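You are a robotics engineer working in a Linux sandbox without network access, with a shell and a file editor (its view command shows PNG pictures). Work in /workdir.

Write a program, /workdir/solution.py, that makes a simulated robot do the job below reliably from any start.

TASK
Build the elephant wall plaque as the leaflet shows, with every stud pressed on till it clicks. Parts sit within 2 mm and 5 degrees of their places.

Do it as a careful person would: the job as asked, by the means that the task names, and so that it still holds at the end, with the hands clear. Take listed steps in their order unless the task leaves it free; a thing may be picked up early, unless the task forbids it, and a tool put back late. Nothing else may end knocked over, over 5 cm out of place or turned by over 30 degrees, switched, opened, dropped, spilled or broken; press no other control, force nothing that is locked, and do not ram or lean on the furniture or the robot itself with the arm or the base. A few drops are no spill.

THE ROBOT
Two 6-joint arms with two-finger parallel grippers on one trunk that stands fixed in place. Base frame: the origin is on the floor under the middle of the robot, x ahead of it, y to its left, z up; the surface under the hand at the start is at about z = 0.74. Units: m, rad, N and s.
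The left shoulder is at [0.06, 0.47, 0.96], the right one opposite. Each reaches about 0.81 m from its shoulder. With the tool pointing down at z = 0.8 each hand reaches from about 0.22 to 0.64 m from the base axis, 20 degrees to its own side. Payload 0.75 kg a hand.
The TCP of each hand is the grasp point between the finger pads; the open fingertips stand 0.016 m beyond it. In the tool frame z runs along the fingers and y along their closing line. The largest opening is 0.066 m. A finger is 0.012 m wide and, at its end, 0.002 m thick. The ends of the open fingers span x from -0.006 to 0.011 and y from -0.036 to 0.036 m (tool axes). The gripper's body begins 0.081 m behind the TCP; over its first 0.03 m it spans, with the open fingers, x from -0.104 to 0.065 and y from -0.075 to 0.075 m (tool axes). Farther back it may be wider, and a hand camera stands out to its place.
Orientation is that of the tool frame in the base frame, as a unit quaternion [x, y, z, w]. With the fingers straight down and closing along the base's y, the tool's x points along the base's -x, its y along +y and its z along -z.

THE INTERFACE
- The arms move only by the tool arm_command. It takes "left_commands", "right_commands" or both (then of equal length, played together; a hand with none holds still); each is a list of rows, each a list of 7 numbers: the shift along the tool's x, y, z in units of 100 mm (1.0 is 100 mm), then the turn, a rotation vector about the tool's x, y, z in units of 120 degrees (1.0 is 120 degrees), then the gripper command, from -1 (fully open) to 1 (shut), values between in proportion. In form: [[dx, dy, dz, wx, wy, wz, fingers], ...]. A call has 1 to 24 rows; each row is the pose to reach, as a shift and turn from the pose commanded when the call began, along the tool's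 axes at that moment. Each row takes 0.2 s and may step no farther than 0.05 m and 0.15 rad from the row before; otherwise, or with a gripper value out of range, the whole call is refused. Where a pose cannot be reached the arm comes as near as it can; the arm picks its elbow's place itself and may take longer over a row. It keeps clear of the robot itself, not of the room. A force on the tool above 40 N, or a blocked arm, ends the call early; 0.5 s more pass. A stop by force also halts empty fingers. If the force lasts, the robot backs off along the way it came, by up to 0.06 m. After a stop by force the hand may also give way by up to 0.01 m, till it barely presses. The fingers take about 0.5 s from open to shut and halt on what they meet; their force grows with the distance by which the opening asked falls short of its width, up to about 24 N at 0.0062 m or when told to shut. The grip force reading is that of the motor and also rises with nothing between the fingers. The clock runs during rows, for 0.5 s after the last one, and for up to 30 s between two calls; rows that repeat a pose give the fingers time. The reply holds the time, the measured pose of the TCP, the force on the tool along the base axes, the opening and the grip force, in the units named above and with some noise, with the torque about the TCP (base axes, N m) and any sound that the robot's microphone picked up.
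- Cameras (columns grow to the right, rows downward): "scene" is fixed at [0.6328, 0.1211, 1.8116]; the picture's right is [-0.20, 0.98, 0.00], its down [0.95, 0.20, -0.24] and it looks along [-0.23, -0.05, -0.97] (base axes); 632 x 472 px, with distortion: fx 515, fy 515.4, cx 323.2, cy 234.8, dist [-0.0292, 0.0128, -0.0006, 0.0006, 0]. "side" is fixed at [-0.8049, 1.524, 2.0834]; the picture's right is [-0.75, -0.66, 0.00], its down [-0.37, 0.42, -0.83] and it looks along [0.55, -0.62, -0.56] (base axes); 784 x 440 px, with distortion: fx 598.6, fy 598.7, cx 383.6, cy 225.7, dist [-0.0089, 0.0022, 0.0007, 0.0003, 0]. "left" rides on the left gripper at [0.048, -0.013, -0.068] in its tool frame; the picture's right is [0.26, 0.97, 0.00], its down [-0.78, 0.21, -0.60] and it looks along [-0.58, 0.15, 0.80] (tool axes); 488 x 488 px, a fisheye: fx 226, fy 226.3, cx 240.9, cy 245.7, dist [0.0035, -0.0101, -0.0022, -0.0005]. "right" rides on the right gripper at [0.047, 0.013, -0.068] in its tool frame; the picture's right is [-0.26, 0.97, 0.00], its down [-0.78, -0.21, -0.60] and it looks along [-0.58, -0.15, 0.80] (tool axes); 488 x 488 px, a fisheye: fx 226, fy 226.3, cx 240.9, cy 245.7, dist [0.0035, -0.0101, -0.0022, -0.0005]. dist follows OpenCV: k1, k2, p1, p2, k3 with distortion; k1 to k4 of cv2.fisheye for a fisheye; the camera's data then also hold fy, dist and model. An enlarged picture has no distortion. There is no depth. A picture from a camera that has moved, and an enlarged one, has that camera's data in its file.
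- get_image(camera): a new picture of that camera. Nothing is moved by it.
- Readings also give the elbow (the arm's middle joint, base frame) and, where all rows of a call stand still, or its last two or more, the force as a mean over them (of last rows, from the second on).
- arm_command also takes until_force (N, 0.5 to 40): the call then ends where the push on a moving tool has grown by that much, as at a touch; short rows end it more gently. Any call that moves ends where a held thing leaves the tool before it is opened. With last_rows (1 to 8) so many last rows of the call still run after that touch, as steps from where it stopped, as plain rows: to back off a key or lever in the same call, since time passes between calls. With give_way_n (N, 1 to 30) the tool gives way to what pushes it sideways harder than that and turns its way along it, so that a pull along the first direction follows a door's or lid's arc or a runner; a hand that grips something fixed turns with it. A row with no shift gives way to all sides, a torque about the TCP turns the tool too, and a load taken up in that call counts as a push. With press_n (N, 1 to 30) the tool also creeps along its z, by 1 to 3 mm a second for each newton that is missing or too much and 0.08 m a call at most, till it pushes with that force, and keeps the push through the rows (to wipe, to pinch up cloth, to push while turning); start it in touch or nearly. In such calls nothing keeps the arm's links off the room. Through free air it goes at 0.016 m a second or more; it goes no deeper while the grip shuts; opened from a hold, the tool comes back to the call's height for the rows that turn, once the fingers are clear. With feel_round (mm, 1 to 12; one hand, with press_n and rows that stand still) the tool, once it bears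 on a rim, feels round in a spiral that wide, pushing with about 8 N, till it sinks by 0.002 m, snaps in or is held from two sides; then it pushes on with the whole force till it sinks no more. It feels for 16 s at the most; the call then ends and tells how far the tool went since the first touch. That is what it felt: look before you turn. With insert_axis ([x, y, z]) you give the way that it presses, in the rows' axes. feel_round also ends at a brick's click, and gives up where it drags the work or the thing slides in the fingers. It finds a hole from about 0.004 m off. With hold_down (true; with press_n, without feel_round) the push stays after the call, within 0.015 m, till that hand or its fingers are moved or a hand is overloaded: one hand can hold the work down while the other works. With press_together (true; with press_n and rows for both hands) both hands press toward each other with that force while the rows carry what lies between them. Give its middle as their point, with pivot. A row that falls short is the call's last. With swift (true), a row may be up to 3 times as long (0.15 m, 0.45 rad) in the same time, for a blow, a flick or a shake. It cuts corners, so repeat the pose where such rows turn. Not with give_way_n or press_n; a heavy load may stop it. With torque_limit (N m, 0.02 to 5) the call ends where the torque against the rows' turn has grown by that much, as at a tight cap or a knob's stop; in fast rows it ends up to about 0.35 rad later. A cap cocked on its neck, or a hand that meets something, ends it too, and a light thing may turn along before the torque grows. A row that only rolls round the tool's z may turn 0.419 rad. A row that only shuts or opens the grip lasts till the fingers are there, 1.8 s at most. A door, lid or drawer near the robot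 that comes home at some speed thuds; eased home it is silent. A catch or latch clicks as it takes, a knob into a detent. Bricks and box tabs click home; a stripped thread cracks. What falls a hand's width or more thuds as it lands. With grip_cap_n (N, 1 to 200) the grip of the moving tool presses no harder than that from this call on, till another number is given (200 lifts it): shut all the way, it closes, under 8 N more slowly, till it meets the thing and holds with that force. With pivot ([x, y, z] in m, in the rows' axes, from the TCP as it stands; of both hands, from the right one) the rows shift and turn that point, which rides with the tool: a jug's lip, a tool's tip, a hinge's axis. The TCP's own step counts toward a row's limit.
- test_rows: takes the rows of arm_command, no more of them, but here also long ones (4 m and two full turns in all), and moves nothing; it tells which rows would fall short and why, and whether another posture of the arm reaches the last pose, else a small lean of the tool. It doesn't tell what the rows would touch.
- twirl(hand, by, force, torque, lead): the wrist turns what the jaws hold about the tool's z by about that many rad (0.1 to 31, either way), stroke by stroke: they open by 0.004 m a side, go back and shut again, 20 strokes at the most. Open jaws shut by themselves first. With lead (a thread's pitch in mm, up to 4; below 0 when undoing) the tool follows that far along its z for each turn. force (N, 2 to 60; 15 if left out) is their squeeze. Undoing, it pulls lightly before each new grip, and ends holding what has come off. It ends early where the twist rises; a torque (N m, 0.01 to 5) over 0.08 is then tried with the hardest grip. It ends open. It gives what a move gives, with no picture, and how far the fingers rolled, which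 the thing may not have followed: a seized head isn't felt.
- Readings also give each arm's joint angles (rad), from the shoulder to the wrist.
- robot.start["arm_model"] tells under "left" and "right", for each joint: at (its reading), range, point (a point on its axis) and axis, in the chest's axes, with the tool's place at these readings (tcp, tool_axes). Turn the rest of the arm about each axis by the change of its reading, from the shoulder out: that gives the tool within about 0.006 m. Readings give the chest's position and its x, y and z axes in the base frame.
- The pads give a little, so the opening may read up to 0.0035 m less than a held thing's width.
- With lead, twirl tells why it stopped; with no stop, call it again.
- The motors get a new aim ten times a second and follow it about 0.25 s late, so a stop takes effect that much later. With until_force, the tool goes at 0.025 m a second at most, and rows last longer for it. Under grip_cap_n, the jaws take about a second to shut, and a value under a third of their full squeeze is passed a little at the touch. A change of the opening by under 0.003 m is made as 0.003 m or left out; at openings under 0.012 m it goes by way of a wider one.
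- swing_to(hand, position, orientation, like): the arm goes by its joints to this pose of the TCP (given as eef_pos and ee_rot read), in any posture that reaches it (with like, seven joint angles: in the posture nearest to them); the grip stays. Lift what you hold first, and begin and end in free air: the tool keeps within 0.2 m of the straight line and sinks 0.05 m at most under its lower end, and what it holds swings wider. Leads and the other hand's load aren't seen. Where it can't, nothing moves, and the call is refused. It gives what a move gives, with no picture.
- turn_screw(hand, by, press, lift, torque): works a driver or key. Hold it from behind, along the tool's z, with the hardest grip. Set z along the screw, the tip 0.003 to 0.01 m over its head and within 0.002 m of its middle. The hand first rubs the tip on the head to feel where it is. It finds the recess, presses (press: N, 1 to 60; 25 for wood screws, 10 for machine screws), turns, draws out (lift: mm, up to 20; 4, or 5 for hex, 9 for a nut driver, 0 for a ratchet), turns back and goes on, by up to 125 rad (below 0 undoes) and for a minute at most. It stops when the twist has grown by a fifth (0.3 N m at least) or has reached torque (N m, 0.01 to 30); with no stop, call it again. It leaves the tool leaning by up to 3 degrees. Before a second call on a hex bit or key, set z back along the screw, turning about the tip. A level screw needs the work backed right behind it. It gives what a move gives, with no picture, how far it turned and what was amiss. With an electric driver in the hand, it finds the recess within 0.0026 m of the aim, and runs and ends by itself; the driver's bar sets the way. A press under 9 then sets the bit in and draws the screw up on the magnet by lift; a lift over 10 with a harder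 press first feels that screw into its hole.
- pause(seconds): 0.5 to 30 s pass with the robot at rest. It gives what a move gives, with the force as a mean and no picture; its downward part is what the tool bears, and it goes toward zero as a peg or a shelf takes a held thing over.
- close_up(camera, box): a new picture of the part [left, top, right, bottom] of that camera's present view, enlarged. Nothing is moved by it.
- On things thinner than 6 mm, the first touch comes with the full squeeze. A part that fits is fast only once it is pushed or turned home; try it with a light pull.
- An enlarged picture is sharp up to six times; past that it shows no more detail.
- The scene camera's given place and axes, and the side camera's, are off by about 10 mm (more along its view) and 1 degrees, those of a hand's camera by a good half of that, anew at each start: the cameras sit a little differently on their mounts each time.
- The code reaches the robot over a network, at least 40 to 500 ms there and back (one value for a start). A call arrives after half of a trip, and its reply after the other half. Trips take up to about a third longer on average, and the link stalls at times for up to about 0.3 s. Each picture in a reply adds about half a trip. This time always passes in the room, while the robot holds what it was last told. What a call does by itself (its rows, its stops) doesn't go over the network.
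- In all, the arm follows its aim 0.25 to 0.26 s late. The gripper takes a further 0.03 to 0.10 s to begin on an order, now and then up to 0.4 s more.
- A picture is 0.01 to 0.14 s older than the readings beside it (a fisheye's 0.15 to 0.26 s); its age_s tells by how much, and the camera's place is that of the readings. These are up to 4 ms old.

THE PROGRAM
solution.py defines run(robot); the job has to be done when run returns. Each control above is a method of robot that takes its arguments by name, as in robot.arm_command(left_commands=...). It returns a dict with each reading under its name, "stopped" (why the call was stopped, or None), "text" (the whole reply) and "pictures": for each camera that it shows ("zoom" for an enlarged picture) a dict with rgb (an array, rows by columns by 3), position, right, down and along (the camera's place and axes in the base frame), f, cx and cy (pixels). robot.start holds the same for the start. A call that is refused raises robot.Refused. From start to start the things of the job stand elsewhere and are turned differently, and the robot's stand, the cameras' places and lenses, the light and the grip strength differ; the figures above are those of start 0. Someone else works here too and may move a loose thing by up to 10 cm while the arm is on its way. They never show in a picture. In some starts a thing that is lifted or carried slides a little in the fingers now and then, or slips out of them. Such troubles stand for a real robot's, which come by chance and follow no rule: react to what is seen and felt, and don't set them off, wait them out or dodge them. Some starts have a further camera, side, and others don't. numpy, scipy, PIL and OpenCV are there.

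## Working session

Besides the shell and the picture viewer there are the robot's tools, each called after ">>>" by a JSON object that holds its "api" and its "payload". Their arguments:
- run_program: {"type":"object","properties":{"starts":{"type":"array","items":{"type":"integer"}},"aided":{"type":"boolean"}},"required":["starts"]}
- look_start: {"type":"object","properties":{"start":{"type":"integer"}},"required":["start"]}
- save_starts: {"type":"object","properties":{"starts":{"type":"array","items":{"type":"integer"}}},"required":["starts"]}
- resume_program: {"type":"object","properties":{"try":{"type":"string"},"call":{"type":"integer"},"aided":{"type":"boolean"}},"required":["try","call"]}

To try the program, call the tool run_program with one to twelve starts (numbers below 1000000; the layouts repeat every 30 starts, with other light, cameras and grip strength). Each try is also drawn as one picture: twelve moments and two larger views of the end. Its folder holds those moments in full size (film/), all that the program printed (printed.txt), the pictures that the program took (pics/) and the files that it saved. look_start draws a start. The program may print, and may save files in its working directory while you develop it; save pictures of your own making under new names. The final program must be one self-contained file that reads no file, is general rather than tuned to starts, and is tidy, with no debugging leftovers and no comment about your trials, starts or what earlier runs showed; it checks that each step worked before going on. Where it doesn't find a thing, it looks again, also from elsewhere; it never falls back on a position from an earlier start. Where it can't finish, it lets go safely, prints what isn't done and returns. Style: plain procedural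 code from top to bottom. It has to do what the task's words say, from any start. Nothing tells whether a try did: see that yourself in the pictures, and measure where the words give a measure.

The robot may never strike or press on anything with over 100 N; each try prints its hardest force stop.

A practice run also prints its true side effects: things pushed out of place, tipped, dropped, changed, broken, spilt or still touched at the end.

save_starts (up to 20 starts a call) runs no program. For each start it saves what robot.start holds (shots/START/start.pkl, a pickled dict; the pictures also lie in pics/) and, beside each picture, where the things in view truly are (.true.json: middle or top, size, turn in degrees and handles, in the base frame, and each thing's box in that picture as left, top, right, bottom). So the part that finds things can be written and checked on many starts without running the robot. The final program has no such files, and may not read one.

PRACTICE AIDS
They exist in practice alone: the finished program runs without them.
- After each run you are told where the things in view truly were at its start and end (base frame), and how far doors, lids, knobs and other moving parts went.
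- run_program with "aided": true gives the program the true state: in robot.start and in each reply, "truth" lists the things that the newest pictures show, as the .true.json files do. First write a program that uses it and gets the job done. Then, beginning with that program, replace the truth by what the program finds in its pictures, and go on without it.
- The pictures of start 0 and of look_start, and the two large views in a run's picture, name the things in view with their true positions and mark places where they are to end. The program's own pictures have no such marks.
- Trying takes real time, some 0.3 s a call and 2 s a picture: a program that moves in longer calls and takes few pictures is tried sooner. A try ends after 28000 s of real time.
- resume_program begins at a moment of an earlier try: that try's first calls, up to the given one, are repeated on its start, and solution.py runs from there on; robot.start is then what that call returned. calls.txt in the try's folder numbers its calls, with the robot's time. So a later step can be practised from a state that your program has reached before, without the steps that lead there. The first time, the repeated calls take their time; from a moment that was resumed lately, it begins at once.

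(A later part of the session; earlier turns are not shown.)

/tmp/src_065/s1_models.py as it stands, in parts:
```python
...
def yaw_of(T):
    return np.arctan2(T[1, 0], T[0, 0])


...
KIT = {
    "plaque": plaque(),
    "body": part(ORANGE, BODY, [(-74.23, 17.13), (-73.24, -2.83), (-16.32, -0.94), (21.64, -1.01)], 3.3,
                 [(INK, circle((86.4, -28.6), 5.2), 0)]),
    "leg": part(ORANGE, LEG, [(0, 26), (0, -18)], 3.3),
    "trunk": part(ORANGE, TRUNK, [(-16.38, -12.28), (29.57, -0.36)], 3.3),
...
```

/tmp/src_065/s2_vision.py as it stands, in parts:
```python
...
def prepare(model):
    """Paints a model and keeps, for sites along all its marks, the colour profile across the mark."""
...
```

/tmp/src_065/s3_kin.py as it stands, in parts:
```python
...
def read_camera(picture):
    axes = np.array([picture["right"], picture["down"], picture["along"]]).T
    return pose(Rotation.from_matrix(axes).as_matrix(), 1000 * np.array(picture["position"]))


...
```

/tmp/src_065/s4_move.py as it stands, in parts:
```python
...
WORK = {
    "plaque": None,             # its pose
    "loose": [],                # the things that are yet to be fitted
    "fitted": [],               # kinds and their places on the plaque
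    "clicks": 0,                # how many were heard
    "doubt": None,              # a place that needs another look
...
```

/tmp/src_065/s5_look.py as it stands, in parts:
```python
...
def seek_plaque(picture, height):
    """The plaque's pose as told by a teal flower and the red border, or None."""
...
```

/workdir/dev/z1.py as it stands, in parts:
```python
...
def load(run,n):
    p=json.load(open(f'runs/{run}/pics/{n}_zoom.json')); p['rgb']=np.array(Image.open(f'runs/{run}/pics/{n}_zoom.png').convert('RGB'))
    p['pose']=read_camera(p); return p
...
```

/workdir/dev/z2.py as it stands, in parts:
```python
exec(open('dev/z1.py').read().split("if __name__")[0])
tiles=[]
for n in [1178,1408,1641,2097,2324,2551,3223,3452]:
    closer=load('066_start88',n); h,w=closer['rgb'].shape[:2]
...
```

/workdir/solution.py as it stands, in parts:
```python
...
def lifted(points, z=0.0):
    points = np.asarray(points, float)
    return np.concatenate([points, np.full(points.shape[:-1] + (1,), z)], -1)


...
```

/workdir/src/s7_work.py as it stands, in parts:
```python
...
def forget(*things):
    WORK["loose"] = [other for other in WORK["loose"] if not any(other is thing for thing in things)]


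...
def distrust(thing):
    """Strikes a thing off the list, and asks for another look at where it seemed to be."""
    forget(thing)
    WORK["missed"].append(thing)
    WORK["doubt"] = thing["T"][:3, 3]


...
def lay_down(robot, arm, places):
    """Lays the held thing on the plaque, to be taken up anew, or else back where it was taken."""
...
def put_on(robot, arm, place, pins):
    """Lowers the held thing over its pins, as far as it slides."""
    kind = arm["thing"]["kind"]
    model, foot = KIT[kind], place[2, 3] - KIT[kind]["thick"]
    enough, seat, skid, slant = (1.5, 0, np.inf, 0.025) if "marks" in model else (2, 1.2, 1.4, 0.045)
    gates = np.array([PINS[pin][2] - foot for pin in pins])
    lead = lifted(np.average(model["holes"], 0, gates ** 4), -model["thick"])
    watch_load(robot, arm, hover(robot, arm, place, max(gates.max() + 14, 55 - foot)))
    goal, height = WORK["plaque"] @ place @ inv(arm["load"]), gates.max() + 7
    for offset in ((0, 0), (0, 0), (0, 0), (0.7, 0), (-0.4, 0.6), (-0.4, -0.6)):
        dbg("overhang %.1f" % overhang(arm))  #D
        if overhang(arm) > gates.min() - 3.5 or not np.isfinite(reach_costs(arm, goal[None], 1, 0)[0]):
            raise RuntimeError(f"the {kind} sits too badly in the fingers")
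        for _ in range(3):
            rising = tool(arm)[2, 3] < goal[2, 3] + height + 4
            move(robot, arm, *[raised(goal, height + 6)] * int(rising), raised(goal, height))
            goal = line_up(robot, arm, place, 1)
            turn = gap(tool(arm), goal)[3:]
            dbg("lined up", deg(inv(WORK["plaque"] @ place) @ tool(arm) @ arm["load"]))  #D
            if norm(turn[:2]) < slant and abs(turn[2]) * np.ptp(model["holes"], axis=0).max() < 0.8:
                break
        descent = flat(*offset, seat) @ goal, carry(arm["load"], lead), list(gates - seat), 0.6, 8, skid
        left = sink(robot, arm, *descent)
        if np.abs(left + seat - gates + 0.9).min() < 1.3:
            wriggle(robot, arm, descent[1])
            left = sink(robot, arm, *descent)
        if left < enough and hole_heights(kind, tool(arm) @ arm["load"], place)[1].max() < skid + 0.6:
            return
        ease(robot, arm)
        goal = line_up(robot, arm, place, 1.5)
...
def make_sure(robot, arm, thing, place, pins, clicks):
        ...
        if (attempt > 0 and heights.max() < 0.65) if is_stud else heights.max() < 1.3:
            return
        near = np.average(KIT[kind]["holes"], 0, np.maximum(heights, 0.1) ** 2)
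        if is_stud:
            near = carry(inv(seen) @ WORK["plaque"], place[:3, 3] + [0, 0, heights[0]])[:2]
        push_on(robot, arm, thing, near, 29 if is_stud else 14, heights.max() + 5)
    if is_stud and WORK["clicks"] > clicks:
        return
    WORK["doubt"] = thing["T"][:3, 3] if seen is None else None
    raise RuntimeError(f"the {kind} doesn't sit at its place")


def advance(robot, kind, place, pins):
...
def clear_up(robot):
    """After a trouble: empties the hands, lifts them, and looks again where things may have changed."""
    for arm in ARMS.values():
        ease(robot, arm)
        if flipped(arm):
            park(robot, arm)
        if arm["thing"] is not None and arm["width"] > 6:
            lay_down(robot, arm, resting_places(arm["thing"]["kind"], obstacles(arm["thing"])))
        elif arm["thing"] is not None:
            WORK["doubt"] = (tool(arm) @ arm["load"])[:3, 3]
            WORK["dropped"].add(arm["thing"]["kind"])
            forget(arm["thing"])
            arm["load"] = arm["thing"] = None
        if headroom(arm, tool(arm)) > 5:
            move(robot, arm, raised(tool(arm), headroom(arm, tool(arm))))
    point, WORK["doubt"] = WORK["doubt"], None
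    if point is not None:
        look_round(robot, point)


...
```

View /tmp/a.png

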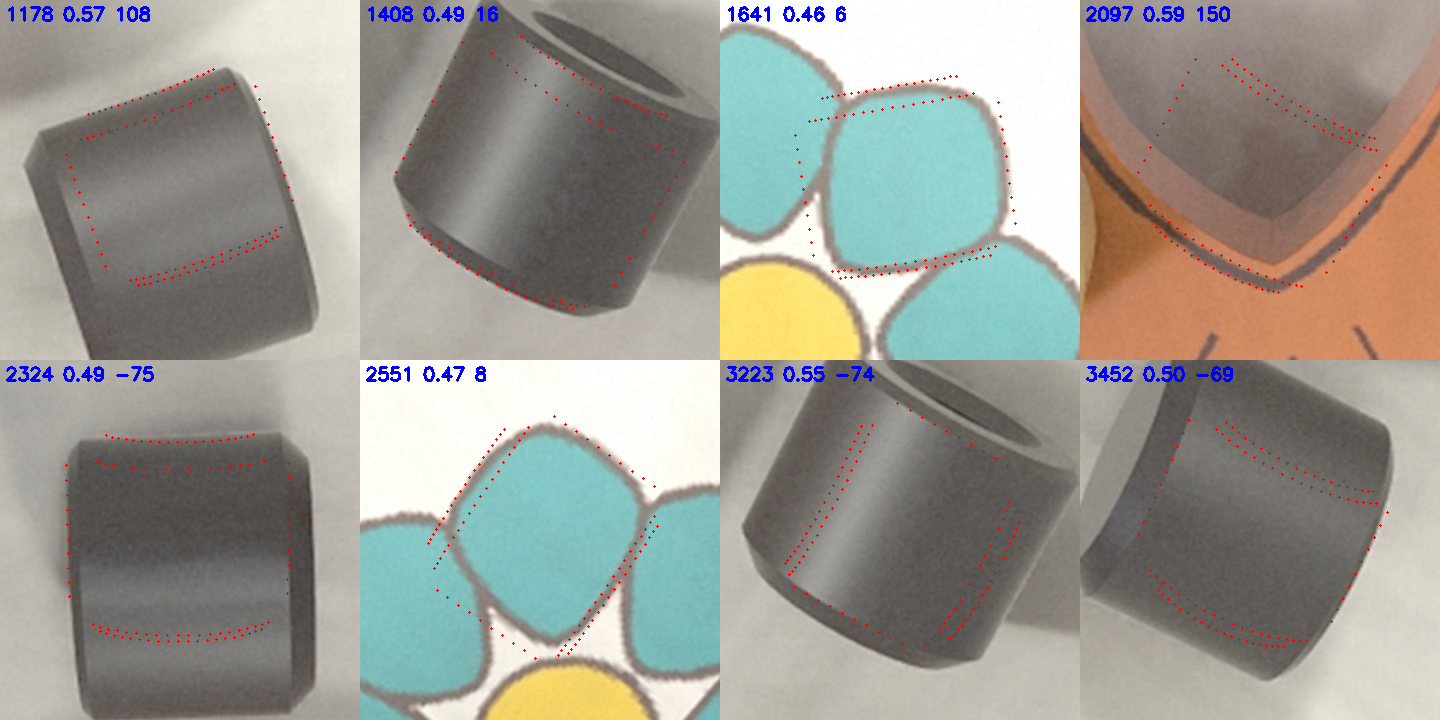

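```bash
cd /workdir && sed -i 's/middle=closer\[.pose.\]\[:3,3\]+ray\/norm(ray)\*152/middle=closer["pose"][:3,3]+ray*(ZZ-closer["pose"][2,3])\/ray[2]/; s/^tiles=\[\]/tiles=[]; ZZ=float(sys.argv[1])/; s/\[1178,1408,1641,2097,2324,2551,3223,3452\]/[1178,1408,1866,2776,2324,3677,3223,3452]/' dev/z2.py && python dev/z2.py 752 && python dev/z2.py 760; sed -n '/^def hints/,/^def distinct/p' src/s5_look.py | grep -v "#D$" | head -90
```

```text
1178 (488, 488, 3) [427. 128. 752.] [(0.85, -163), (0.85, -163), (0.66, 17), (0.66, 17), (0.54, -72)]
1408 (488, 488, 3) [428. 126. 752.] [(0.78, -163), (0.78, -163), (0.63, 16), (0.62, 16), (0.5, -73)]
1866 (488, 488, 3) [408. -12. 752.] [(0.45, -118), (0.43, -119), (0.4, 65), (0.39, 159), (0.39, 178)]
2776 (488, 488, 3) [407. -12. 752.] [(0.44, -117), (0.43, -104), (0.41, 63), (0.4, -178), (0.4, -159)]
2324 (488, 488, 3) [428. 120. 752.] [(0.84, -163), (0.84, -163), (0.54, 17), (0.54, 17), (0.51, 107)]
3677 (488, 488, 3) [427. 126. 752.] [(0.85, -163), (0.84, -163), (0.62, 17), (0.61, 17), (0.51, -72)]
3223 (488, 488, 3) [429. 126. 752.] [(0.82, -163), (0.8, -163), (0.61, 16), (0.61, 16), (0.51, 107)]
3452 (488, 488, 3) [425. 124. 752.] [(0.73, -163), (0.73, -163), (0.58, -71), (0.52, 20), (0.51, 20)]
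1178 (488, 488, 3) [427. 129. 760.] [(0.85, -163), (0.84, -163), (0.67, 17), (0.67, 17), (0.53, -74)]
1408 (488, 488, 3) [430. 128. 760.] [(0.81, -163), (0.8, -163), (0.6, 16), (0.6, 16), (0.52, 106)]
1866 (488, 488, 3) [405. -16. 760.] [(0.47, -26), (0.43, 152), (0.42, -112), (0.41, -153), (0.4, -11)]
2776 (488, 488, 3) [405. -16. 760.] [(0.41, -23), (0.39, -142), (0.38, 67), (0.36, -147), (0.35, -89)]
2324 (488, 488, 3) [429. 119. 760.] [(0.85, -163), (0.84, -163), (0.54, 17), (0.54, 17), (0.54, 108)]
3677 (488, 488, 3) [427. 127. 760.] [(0.84, -163), (0.82, -163), (0.64, 17), (0.62, 17), (0.53, -71)]
3223 (488, 488, 3) [430. 128. 760.] [(0.83, -163), (0.83, -163), (0.63, 16), (0.62, 16), (0.53, 107)]
3452 (488, 488, 3) [424. 126. 760.] [(0.71, -162), (0.71, -162), (0.61, 18), (0.61, 18), (0.55, -70)]
def hints(picture, kind, centre, radius):
    """Places within radius of centre that look like this kind of thing: a score and the likeliest poses."""
    model = KIT[kind]
    points, pixels, shown = overhead(picture, (*centre[:2], WORK["plaque"][2, 3] + 1), radius + 50, 1.5)
    like = sample(likeness(picture, model["colour"]), pixels) * shown
    yaws = np.radians(np.arange(0, 360, 10) if "marks" in model else [0] if "radius" in model else [0, 45, 90, 135])
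    scores = np.array([cv2.filter2D(like, -1, stencil(model, yaw, 1.5)) for yaw in yaws])
    ground = cv2.medianBlur((255 * like.clip(0, 0.45)).astype(np.uint8), 71) / 255
    best = scores.max(0) / (1 - ground) * (norm(points[..., :2] - centre[:2], axis=-1) < radius)
    found = []
    for at in summits(best, 0.25, 8) if "marks" in model else summits(best, 0.12, 14):
        top, likeliest = rested(picture, kind, points[at]), np.argsort(-scores[:, at[0], at[1]])[:4]
        found.append((best[at], [flat(*top, yaws[k]) for k in likeliest]))
    return found


def by_leaflet(T):
    """Whether a pose lies behind the plaque, where the leaflet's drawings might pass for things."""
    x, y = T[:2, 3] - WORK["plaque"][:2, 3]
    return x > 150 and abs(y) < 200


def credit(kind, T):
    """How far a sighting is to be trusted.  Shadows pass for black, and some sightings weren't borne out before."""
    doubts = sum(other["kind"] == kind and norm(gap(other["T"], T) * ALIKE) < 1 for other in WORK["missed"])
    return (0.55 if KIT[kind]["colour"] == BLACK else 1) / 2 ** doubts


def seek(picture, kinds, centre, radius):
    """The things of these kinds that a picture shows lying flat within radius of centre."""
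    spread, found = (8, 8, 4, 0.005, 0.005, 0.2), []
    for kind in kinds:
        for score, poses in hints(picture, kind, centre, radius):
            fit = most(refine(KIT[kind], picture, T, OUTLINE, (T, spread), match_outline) for T in poses)
            T, share = fit["T"], fit["count"] / len(KIT[kind]["outward"])
            twins = [other for other in fitted() if KIT[other["kind"]]["colour"] == KIT[kind]["colour"]]
            merit = share * np.sqrt(score) * credit(kind, T) / (4 if any(covers(t, T[:3, 3], 8) for t in twins) else 1)
            enough = 0.45 if kind.startswith(SIDE) else 0.65
            if share > enough and abs(T[2, 3] - poses[0][2, 3]) < 16 and (merit > 0.65 or not by_leaflet(T)):
                found.append({"kind": kind, "T": T, "merit": merit})
    return found


def inner_edge(model):
    return lifted(model["edge"]) - 3 * model["outward"]


def edge_stencils(model, yaw, half):
    """Weights that sum the edges along a model's top, by the two parts of their doubled angle, and its colour."""
    top, turn, stencils = model["sites"][:, 2] == 0, np.exp(1j * yaw), np.zeros((3, 2 * half + 1, 2 * half + 1))
    sites, across = model["sites"][top], (model["normals"][top] @ [1, 1j, 0] * turn) ** 2
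    for layer, points, weights in zip(stencils, (sites, sites, inner_edge(model)), (across.real, across.imag, 1)):
        spots = points @ [1, 1j, 0] * turn + (half + 0.5) * (1 + 1j)
        np.add.at(layer, (spots.imag.astype(int), spots.real.astype(int)), weights / len(spots))
    return stencils


def edge_hints(picture, kind, centre, radius):
    """Places where a part would lie along edges that the work doesn't explain: a score, the kind and a pose."""
    model, yaws, found = KIT[kind], np.radians(np.arange(0, 360, 6)), []
    half, free = int(norm(model["edge"], axis=1).max()) + 6, np.ones(picture["rgb"].shape[:2], np.float32)
    border = walk(KIT["plaque"]["line"], 8)[0]
    explained = [carry(WORK["plaque"], [lifted(border, 0), lifted(border, -12)])]
    for rims in explained + [carry(other["T"], KIT[other["kind"]]["rims"]) for other in fitted()]:
        cv2.polylines(free, list(project(picture, carry(inv(picture["pose"]), rims)).astype(np.int32)), True, 0.3, 4)
    for ground in (-6, 8):
        level = (*centre[:2], WORK["plaque"][2, 3] + ground + model["thick"])
        points, pixels, shown = overhead(picture, level, radius + half, 1.0)
        down, right = np.gradient(np.sqrt(sample(blurred(picture, 0.5), pixels).clip(0) + 8), axis=(0, 1))
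        edges = ((right + 1j * down) ** 2).sum(-1)
        edges = edges / (np.abs(edges) + 0.02) * sample(free, pixels) * shown
        like = (sample(likeness(picture, model["colour"]), pixels) * shown - 0.45).clip(0, 0.25) * 4
        sums = (map(cv2.filter2D, (edges.real, edges.imag, like), [-1] * 3, edge_stencils(model, yaw, half))
                for yaw in yaws)
        scores = np.array([cv2.GaussianBlur(real + imag, (0, 0), 0.7) * inside for real, imag, inside in sums])
        best = scores.max(0) * (norm(points[..., :2] - centre[:2], axis=-1) < radius)
        found += [(best[at], kind, flat(*rested(picture, kind, points[at]), yaws[scores[:, at[0], at[1]].argmax()]))
                  for at in summits(best, 0.25, 4)]
    return found


def seek_dropped(robot, arm, picture, kind, centre, radius):
    """Finds a part that has fallen, whichever way it lies and whatever on: by its edges, then in enlargements."""
    found, seen = [], [thing["T"] for thing in WORK["loose"] if thing["merit"] > WELL_SEEN]
    hinted = [hint for form in forms_of(kind) for hint in edge_hints(picture, form, centre, radius)]
    for score, form, T in sorted(hinted, key=lambda hint: -hint[0] * credit(*hint[1:])):
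        if len(found) < 4 and all(norm(gap(other, T)[:2]) > 12 for other in seen):
            seen.append(T)
            model = KIT[form]
            closer = zoom(robot, arm, carry(T, model["rims"][0]))
```

View /tmp/a.png

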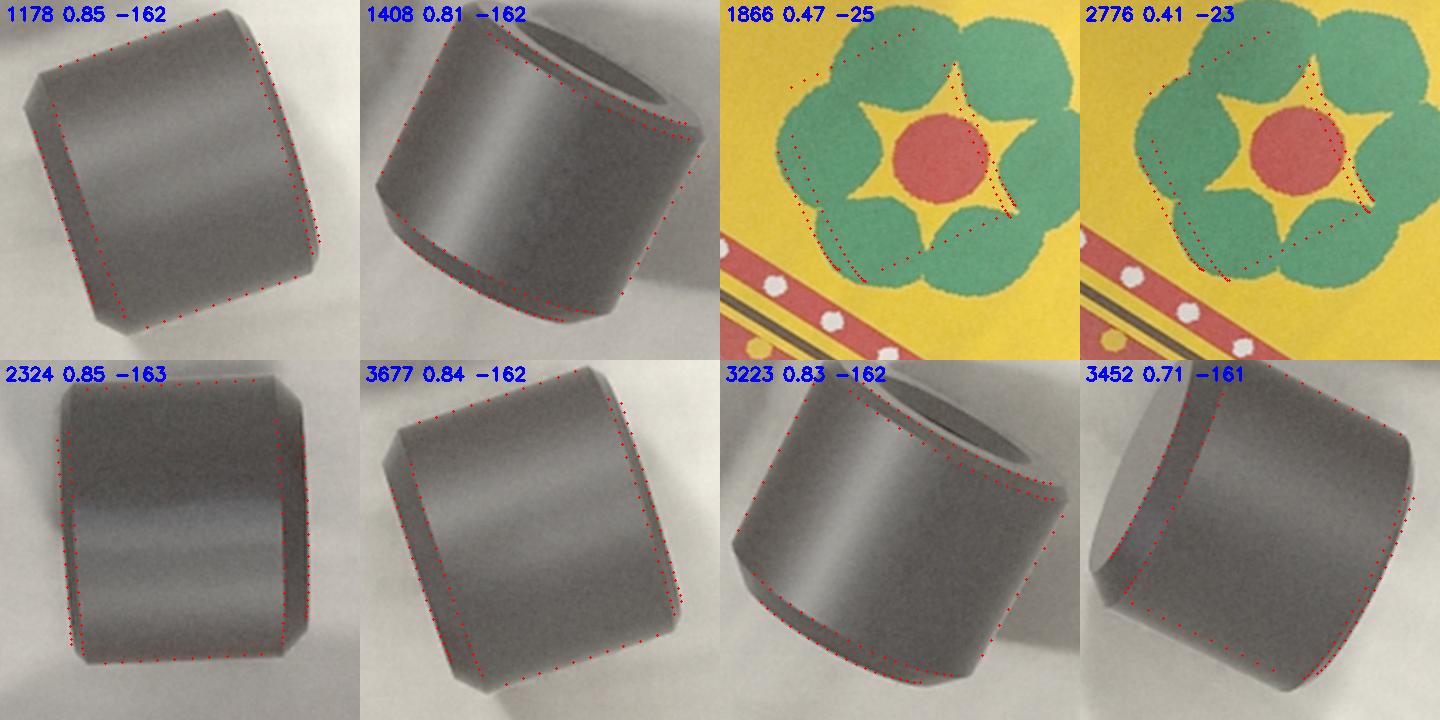

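```bash
cd /workdir/dev && cat > e_.py <<'E'
p='../src/s7_work.py'; s=open(p).read()
old='''    WORK["doubt"] = thing["T"][:3, 3] if seen is None else None
    raise RuntimeError(f"the {kind} doesn't sit at its place")'''
new='''    WORK["doubt"] = thing["T"][:3, 3] if seen is None else None
    if seen is None:
        WORK["dropped"].add(kind)
    raise RuntimeError(f"the {kind} doesn't sit at its place")'''
assert s.count(old)==1; s=s.replace(old,new)
old='''    """Strikes a thing off the list, and asks for another look at where it seemed to be."""
    forget(thing)
    WORK["missed"].append(thing)
'''
new='''    """Strikes a thing off the list and asks for another look.  A kind that is often missed may have fallen over."""
    forget(thing)
    WORK["missed"].append(thing)
    if sum(other["kind"] == thing["kind"] for other in WORK["missed"]) > 2:
        WORK["dropped"].add(thing["kind"])
'''
assert s.count(old)==1; s=s.replace(old,new)
open(p,'w').write(s)
E
cp -r ../src /tmp/src_066 && python e_.py; cd ..; grep -n '"dropped"' src/*.py | cut -c1-150; grep -n "def seek_plaque" -A22 src/s5_look.py | grep -v "#D$"; grep -n "def watch_plaque" -A22 src/s5_look.py | grep -v "#D$"; grep -n "def shift_plaque" -A10 src/s5_look.py
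cat > dev/z3.py <<'E'
import glob,os
exec(open('dev/z1.py').read().split("if __name__")[0])
prepare(KIT['plaque'])
fs=sorted([f for f in glob.glob('runs/066_start115/pics/*_left.png')],key=lambda f:int(os.path.basename(f).split('_')[0]))
for f in fs:
    n=int(os.path.basename(f).split('_')[0])
    if not 80<n<470: continue
    p=json.load(open(f[:-3]+'json')); p['rgb']=np.array(Image.open(f).convert('RGB')); p['pose']=read_camera(p)
    try: T=seek_plaque(p,753)
    except Exception as e: T=None
    print(n,p['pose'][:3,3].round(),None if T is None else (T[:3,3].round(),round(np.degrees(yaw_of(T)))),flush=True)
E
timeout 50 python dev/z3.py
```

```text
src/s4_move.py:16:    "dropped": set(),           # the kinds that have fallen out of the fingers
src/s5_look.py:381:        if kind in WORK["dropped"] and lacking(kind):
src/s5_look.py:394:        forms = [form for kind in studs for form in forms_of(kind) if form == kind or kind in WORK["dropped"]]
src/s7_work.py:66:        WORK["dropped"].add(kind)
src/s7_work.py:105:        WORK["dropped"].add(thing["kind"])
src/s7_work.py:486:        WORK["dropped"].add(kind)
src/s7_work.py:494:    if kind in WORK["dropped"] and kind.endswith("stud") and "inspected" not in thing:
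src/s7_work.py:496:    if stranded(thing, kind in WORK["dropped"]):
src/s7_work.py:535:            WORK["dropped"].add(arm["thing"]["kind"])
54:def seek_plaque(picture, height):
55-    """The plaque's pose as told by a teal flower and the red border, or None."""
56-    points, pixels, shown = overhead(picture, (420, 0, height), 500, 2.0)
57-    teal, red = (sample(likeness(picture, colour), pixels) * shown for colour in (TEAL, RED))
58-    teal, red = cv2.blur(teal, (13, 13)), cv2.blur(red, (9, 9)) - cv2.blur(red, (21, 21))
59-    border, fits = lifted(np.vstack([KIT["plaque"]["dots"][0], (-118, -74)])), []
60-    for at in summits(teal, 0.08, 6):
61-        poses = [flat(*points[at], yaw) @ flat(-118, -74) for yaw in np.radians(np.arange(0, 360, 1.5))]
62-        spots = np.array([carry(T, border) - points[0, 0] for T in poses])[..., :2] / 2
63-        scores = np.clip(sample(red, spots[:, :-1]), 0, 0.05).mean(1) + 0.1 * sample(teal, spots[:, -1:])[:, 0]
64-        for k, _ in summits(scores[:, None], 0, 3):
65-            fits.append(refine(KIT["plaque"], picture, poses[k], ANY_MARKS, (poses[k], ROUGHLY)))
66-    best = max(fits, key=lambda fit: fit["count"], default=None)
68-    return flat(*best["T"][:3, 3], yaw_of(best["T"])) if best and best["count"] > 400 else None
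69-
70-
71-def find_plaque(robot):
72-    """Looks for the plaque with the hands parked, and then from several places above the table."""
73-    for arm in ARMS.values():
74-        park(robot, arm)
75-    height = 753 if WORK["plaque"] is None else WORK["plaque"][2, 3]
76-    for hand, place, yaw in (("left", (380, 180, 960), -1.4), ("right", (360, -60, 960), 1.4),
184:def watch_plaque(picture, spread=4.0):
185-    """Measures the plaque anew, within about spread of where it was.  Says whether enough of it is seen there."""
186-    old = WORK["plaque"]
187-    prior = (old, np.array([1, 1, 0.4, 0.001, 0.001, 0.008]) * spread)
188-    fit = most(refine(KIT["plaque"], picture, old, stages, prior) for stages in (FINE_MARKS, ANY_MARKS))
191-    if spread > 2 and fit["share"] < 0.65:
192-        other = seek_shifted(picture)
194-        if other["count"] > 1.3 * fit["count"]:
195-            if other["count"] > 200 and other["share"] > 0.45:
196-                shift_plaque(other["T"])
197-            return False
198-    if fit["count"] > 120:
199-        WORK["plaque"] = fit["T"]
200-    return fit["count"] > 120
201-
202-
203-def stencil(model, yaw, step):
204-    """Weights that sum a thing's own ground and take off a band round it, and its inlay if it has one."""
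205-    half = int(norm(model["edge"], axis=1).max() / step) + 7
206-    inside = np.zeros((2 * half + 1, 2 * half + 1), np.uint8)
178:def shift_plaque(T):
179-    """Takes the plaque to have slid over the table to T, or to T turned by half a turn."""
180-    change = inv(WORK["plaque"]) @ T
181-    WORK["plaque"] = WORK["plaque"] @ flat(*change[:2, 3], 0, np.arctan(np.tan(yaw_of(change))))
182-
183-
184-def watch_plaque(picture, spread=4.0):
185-    """Measures the plaque anew, within about spread of where it was.  Says whether enough of it is seen there."""
186-    old = WORK["plaque"]
187-    prior = (old, np.array([1, 1, 0.4, 0.001, 0.001, 0.008]) * spread)
188-    fit = most(refine(KIT["plaque"], picture, old, stages, prior) for stages in (FINE_MARKS, ANY_MARKS))
87 [405.  38. 970.] (array([400.,  12., 762.]), -86)
106 [253. 419. 874.] (array([400.,  23., 773.]), 92)
110 [249. 419. 854.] (array([398.,  24., 773.]), 92)
120 [248. 419. 866.] (array([399.,  20., 773.]), 92)
125 [331. 186. 888.] None
138 [340. 131. 888.] None
143 [340. 131. 864.] None
151 [338. 128. 877.] None
155 [412.   6. 904.] (array([397.,  12., 762.]), -86)
160 [413.   2. 896.] (array([396.,  12., 762.]), -86)
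213 [409.   5. 880.] None
217 [410.  24. 884.] (array([391.,  23., 762.]), -88)
221 [407.  46. 885.] (array([387.,  32., 760.]), -89)
225 [427.  53. 880.] (array([384.,  39., 757.]), -91)
252 [420.  57. 871.] (array([384.,  40., 757.]), -91)
257 [361. 176. 889.] (array([349.,  92., 760.]), -102)
265 [361. 178. 886.] (array([350.,  91., 759.]), -102)
272 [358. 172. 885.] (array([351.,  90., 761.]), 78)
279 [351. 163. 889.] None
291 [333. 117. 885.] None
294 [344. 119. 877.] None
303 [345. 116. 885.] None
307 [398.   8. 897.] None
309 [368.  94. 969.] None
311 [361.  53. 904.] None
315 [362.  54. 895.] None
325 [362.  53. 886.] None
329 [368.  67. 896.] None
346 [362.  66. 888.] None
350 [366.  80. 897.] None
364 [368.  77. 890.] None
368 [370.  93. 897.] None
387 [366.  90. 889.] None
392 [458. 196. 897.] None
409 [428. 208. 889.] (array([347.,  82., 764.]), -102)
413 [430. 200. 872.] None
425 [430. 201. 886.] None
435 [399. 109. 985.] (array([354.,  78., 768.]), -101)
438 [432. 232. 886.] (array([348.,  84., 764.]), -102)
442 [433. 228. 868.] (array([347.,  84., 764.]), 78)
456 [431. 231. 877.] None
460 [338. 126. 894.] None
464 [345. 128. 887.] None
```

```bash
cd /workdir && python - <<'E'
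from PIL import Image, ImageDraw
import glob
ns=[155,160,213,217,221,225,252,257]
S=Image.new('RGB',(4*420,2*420))
for i,n in enumerate(ns):
    im=Image.open(f'runs/066_start115/pics/{n}_left.png').convert('RGB').resize((420,420)); ImageDraw.Draw(im).text((3,3),str(n),fill=(0,255,255)); S.paste(im,(i%4*420,i//4*420))
S.save('/tmp/b.png')
E
(sh dev/mk.sh 2>&1 | tail -1); cat dev/mk.sh; cat dev/y9.py | head -20; sed -n 1,40p dev/dbg.py
```

```text
cat: dev/: Is a directory
#!/bin/sh
# mk.sh exp.py : experiment on top of src (without s9)
cd /workdir; cat src/s[0-9]*.py dev/dbg.py dev/$1 > solution.py; python -m py_compile solution.py
job = run
LIMIT = 1300
_sink, MISSED = sink, set()
del STEPS[10:]
def sink(robot, arm, goal, point, gates, room, force=7, skid=np.inf):
    n = len(WORK["fitted"])
    if force == 8 and n not in MISSED and n not in (2, 3, 4):
        MISSED.add(n); dbg("MISS ON PURPOSE", STEPS[n][0], deg(WORK["plaque"]))
        a = np.random.default_rng().uniform(0, 6.3)
        left = _sink(robot, arm, flat(3.2 * np.cos(a), 3.2 * np.sin(a)) @ goal, point, gates, room, force, skid)
        dbg("MISS left %.1f" % left)
        return max(left, 3)
    return _sink(robot, arm, goal, point, gates, room, force, skid)
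def run(robot):
    robot = Spy(robot)
    try:
        job(robot)
    except BaseException as e:
        import traceback; print(traceback.format_exc()[-600:])
    finally:


# ---- debugging aids (stripped from the final build)
import pickle, time, resource
np.set_printoptions(precision=2, suppress=True, linewidth=200)
TRACE, LOG, DBG, SNAPS, RECENT, BEGUN = [], [], [], {}, [], time.time()
LIMIT = 2400
def dbg(*a):
    DBG.append("[%d] " % len(LOG) + " ".join(str(x) for x in a))
def slim(p):
    return {k: v for k, v in p.items() if isinstance(k, str) and k != "rgb"}
class Spy:
    def __init__(s, robot): s.robot = robot; s.start = robot.start; s.Refused = robot.Refused
    def __getattr__(s, name):
        def f(**k):
            if time.time() - BEGUN > LIMIT: raise KeyboardInterrupt("time limit")
            r = getattr(s.robot, name)(**k)
            LOG.append({"name": name, "args": k, "reply": {a: b for a, b in r.items() if a not in ("pictures", "text")}, "pics": dict(r.get("pictures") or {}),
                        "plaque": WORK["plaque"], "q": {h: (a["q"], a.get("aim")) for h, a in ARMS.items()}})
            if LOG[-1]["pics"]: RECENT.append(LOG[-1])
            while len(RECENT) > 4:
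                e = RECENT.pop(0); e["pics"] = {c: slim(p) for c, p in e["pics"].items()}
            if len(LOG) % 50 == 0:
                dbg("TIME %.0f cpu %.0f mem %d" % (time.time() - BEGUN, time.process_time(), resource.getrusage(0).ru_maxrss // 1024))
                open("dbg.txt", "w").write("\n".join(DBG) + "\n")
            return r
        return f
def dump(robot):
    for e in RECENT: e["pics"] = {c: slim(p) for c, p in e["pics"].items()}
    arms = {h: dict(a, lens=slim(a["lens"])) for h, a in ARMS.items()}
    dbg("TIME %.0f cpu %.0f mem %d" % (time.time() - BEGUN, time.process_time(), resource.getrusage(0).ru_maxrss // 1024))
    pickle.dump({"log": LOG, "arms": arms, "work": WORK, "snaps": SNAPS}, open("log.pkl", "wb"))
    open("dbg.txt", "w").write("\n".join(DBG) + "\n")
def deg(T):
    v = untwist(T); v[3:] = np.degrees(v[3:]); return v.round(1)
def snapshot():
    SNAPS[len(LOG)] = pickle.dumps(({h: dict(a, lens=slim(a["lens"])) for h, a in ARMS.items()}, WORK))
def restore(text):
    import base64
    arms, work = pickle.loads(base64.b64decode(text)); ARMS.update(arms); WORK.update(work)
```

View /tmp/b.png

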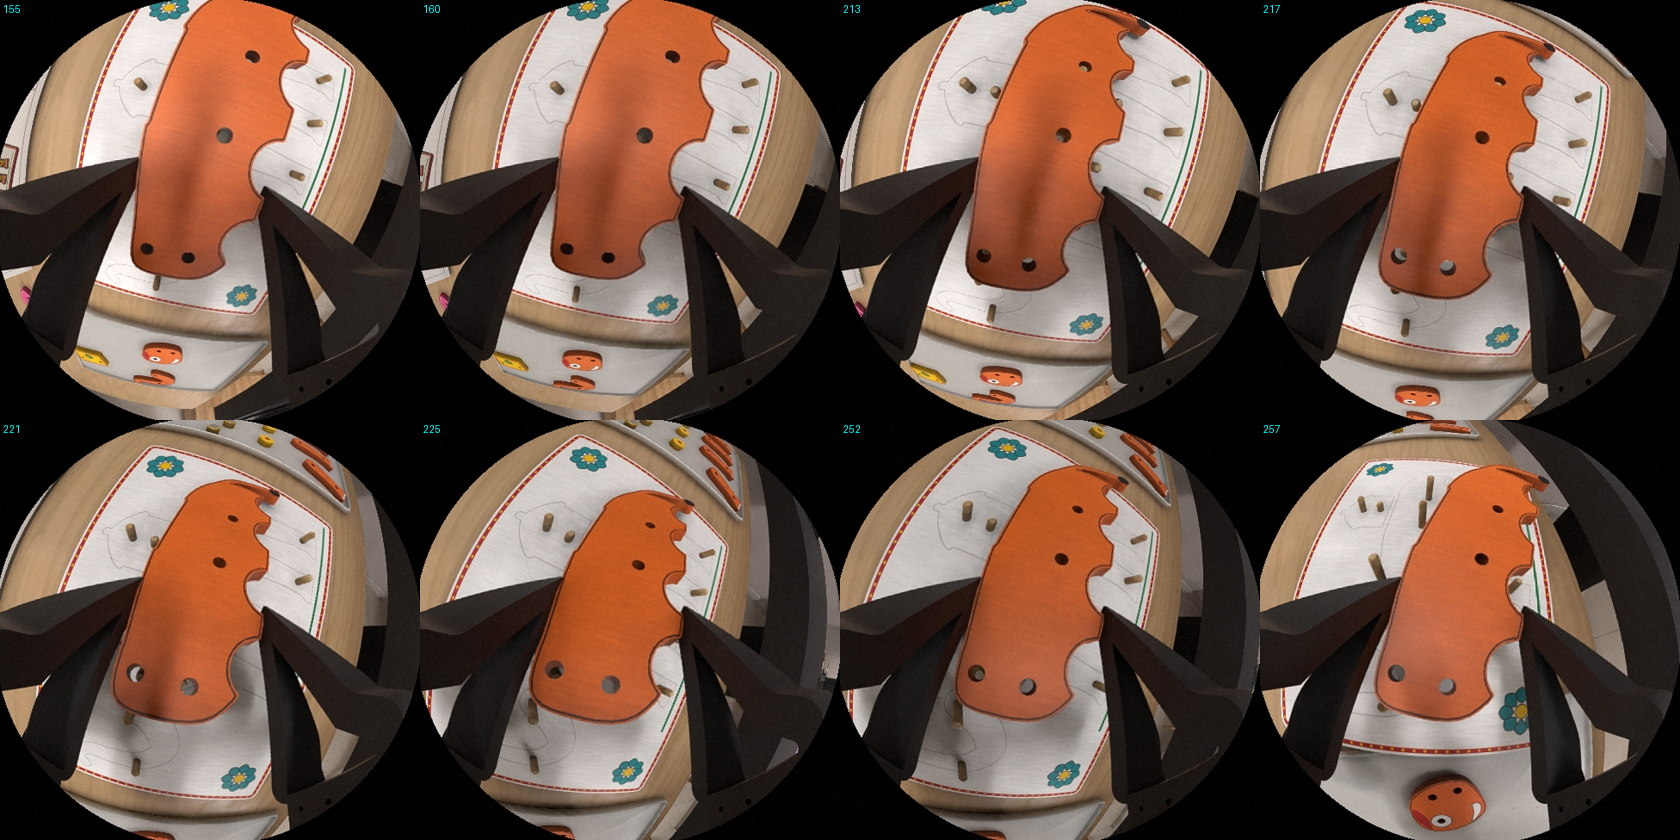

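```bash
cd /workdir/dev && cat > e_.py <<'E'
p='../src/s7_work.py'; s=open(p).read()
def sub(old,new):
    global s
    assert s.count(old)==1,old; s=s.replace(old,new)
sub('''    lead = lifted(np.average(model["holes"], 0, gates ** 4), -model["thick"])
''','''    lead = lifted(np.average(model["holes"], 0, gates ** 4), -model["thick"])
    span = np.ptp(model["holes"], axis=0).max()
''')
sub('''            if norm(turn[:2]) < slant and abs(turn[2]) * np.ptp(model["holes"], axis=0).max() < 0.8:
                break
''','''            if norm(turn[:2]) < slant and abs(turn[2]) * span < 0.8:
                break
            if norm(turn[:2]) * span > 12 and height < gates.max() + 7:     # levelling it would drag the plaque
                raise RuntimeError(f"the {kind} hangs on a pin")
''')
sub('''        if arm["thing"] is not None and arm["width"] > 6:
            lay_down(''','''        if arm["thing"] is not None and arm["width"] > 6:
            arm["thing"]["askew"] = True    # it may have caught on a pin, so it is lifted well clear
            lay_down(''')
open(p,'w').write(s)
E
python e_.py && cd .. && sh dev/final.sh && awk 'length>120' solution.py | wc -l; grep -c "#D\|dbg\|truth\|SNAP" solution.py; python -m py_compile solution.py && diff /tmp/final_066.py solution.py; cp solution.py /tmp/final_067.py; md5sum solution.py
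```

```text
2128 solution.py
0
0
1595c1595
<     """Strikes a thing off the list, and asks for another look at where it seemed to be."""
---
>     """Strikes a thing off the list and asks for another look.  A kind that is often missed may have fallen over."""
1597a1598,1599
>     if sum(other["kind"] == thing["kind"] for other in WORK["missed"]) > 2:
>         WORK["dropped"].add(thing["kind"])
1881a1884
>     span = np.ptp(model["holes"], axis=0).max()
1892c1895
<             if norm(turn[:2]) < slant and abs(turn[2]) * np.ptp(model["holes"], axis=0).max() < 0.8:
---
>             if norm(turn[:2]) < slant and abs(turn[2]) * span < 0.8:
1893a1897,1898
>             if norm(turn[:2]) * span > 12 and height < gates.max() + 7:     # levelling it would drag the plaque
>                 raise RuntimeError(f"the {kind} hangs on a pin")
1965a1971,1972
>     if seen is None:
>         WORK["dropped"].add(kind)
2009a2017
>             arm["thing"]["askew"] = True    # it may have caught on a pin, so it is lifted well clear
665dac7eb5f4663fe3802fd2e7cf6194  solution.py
```

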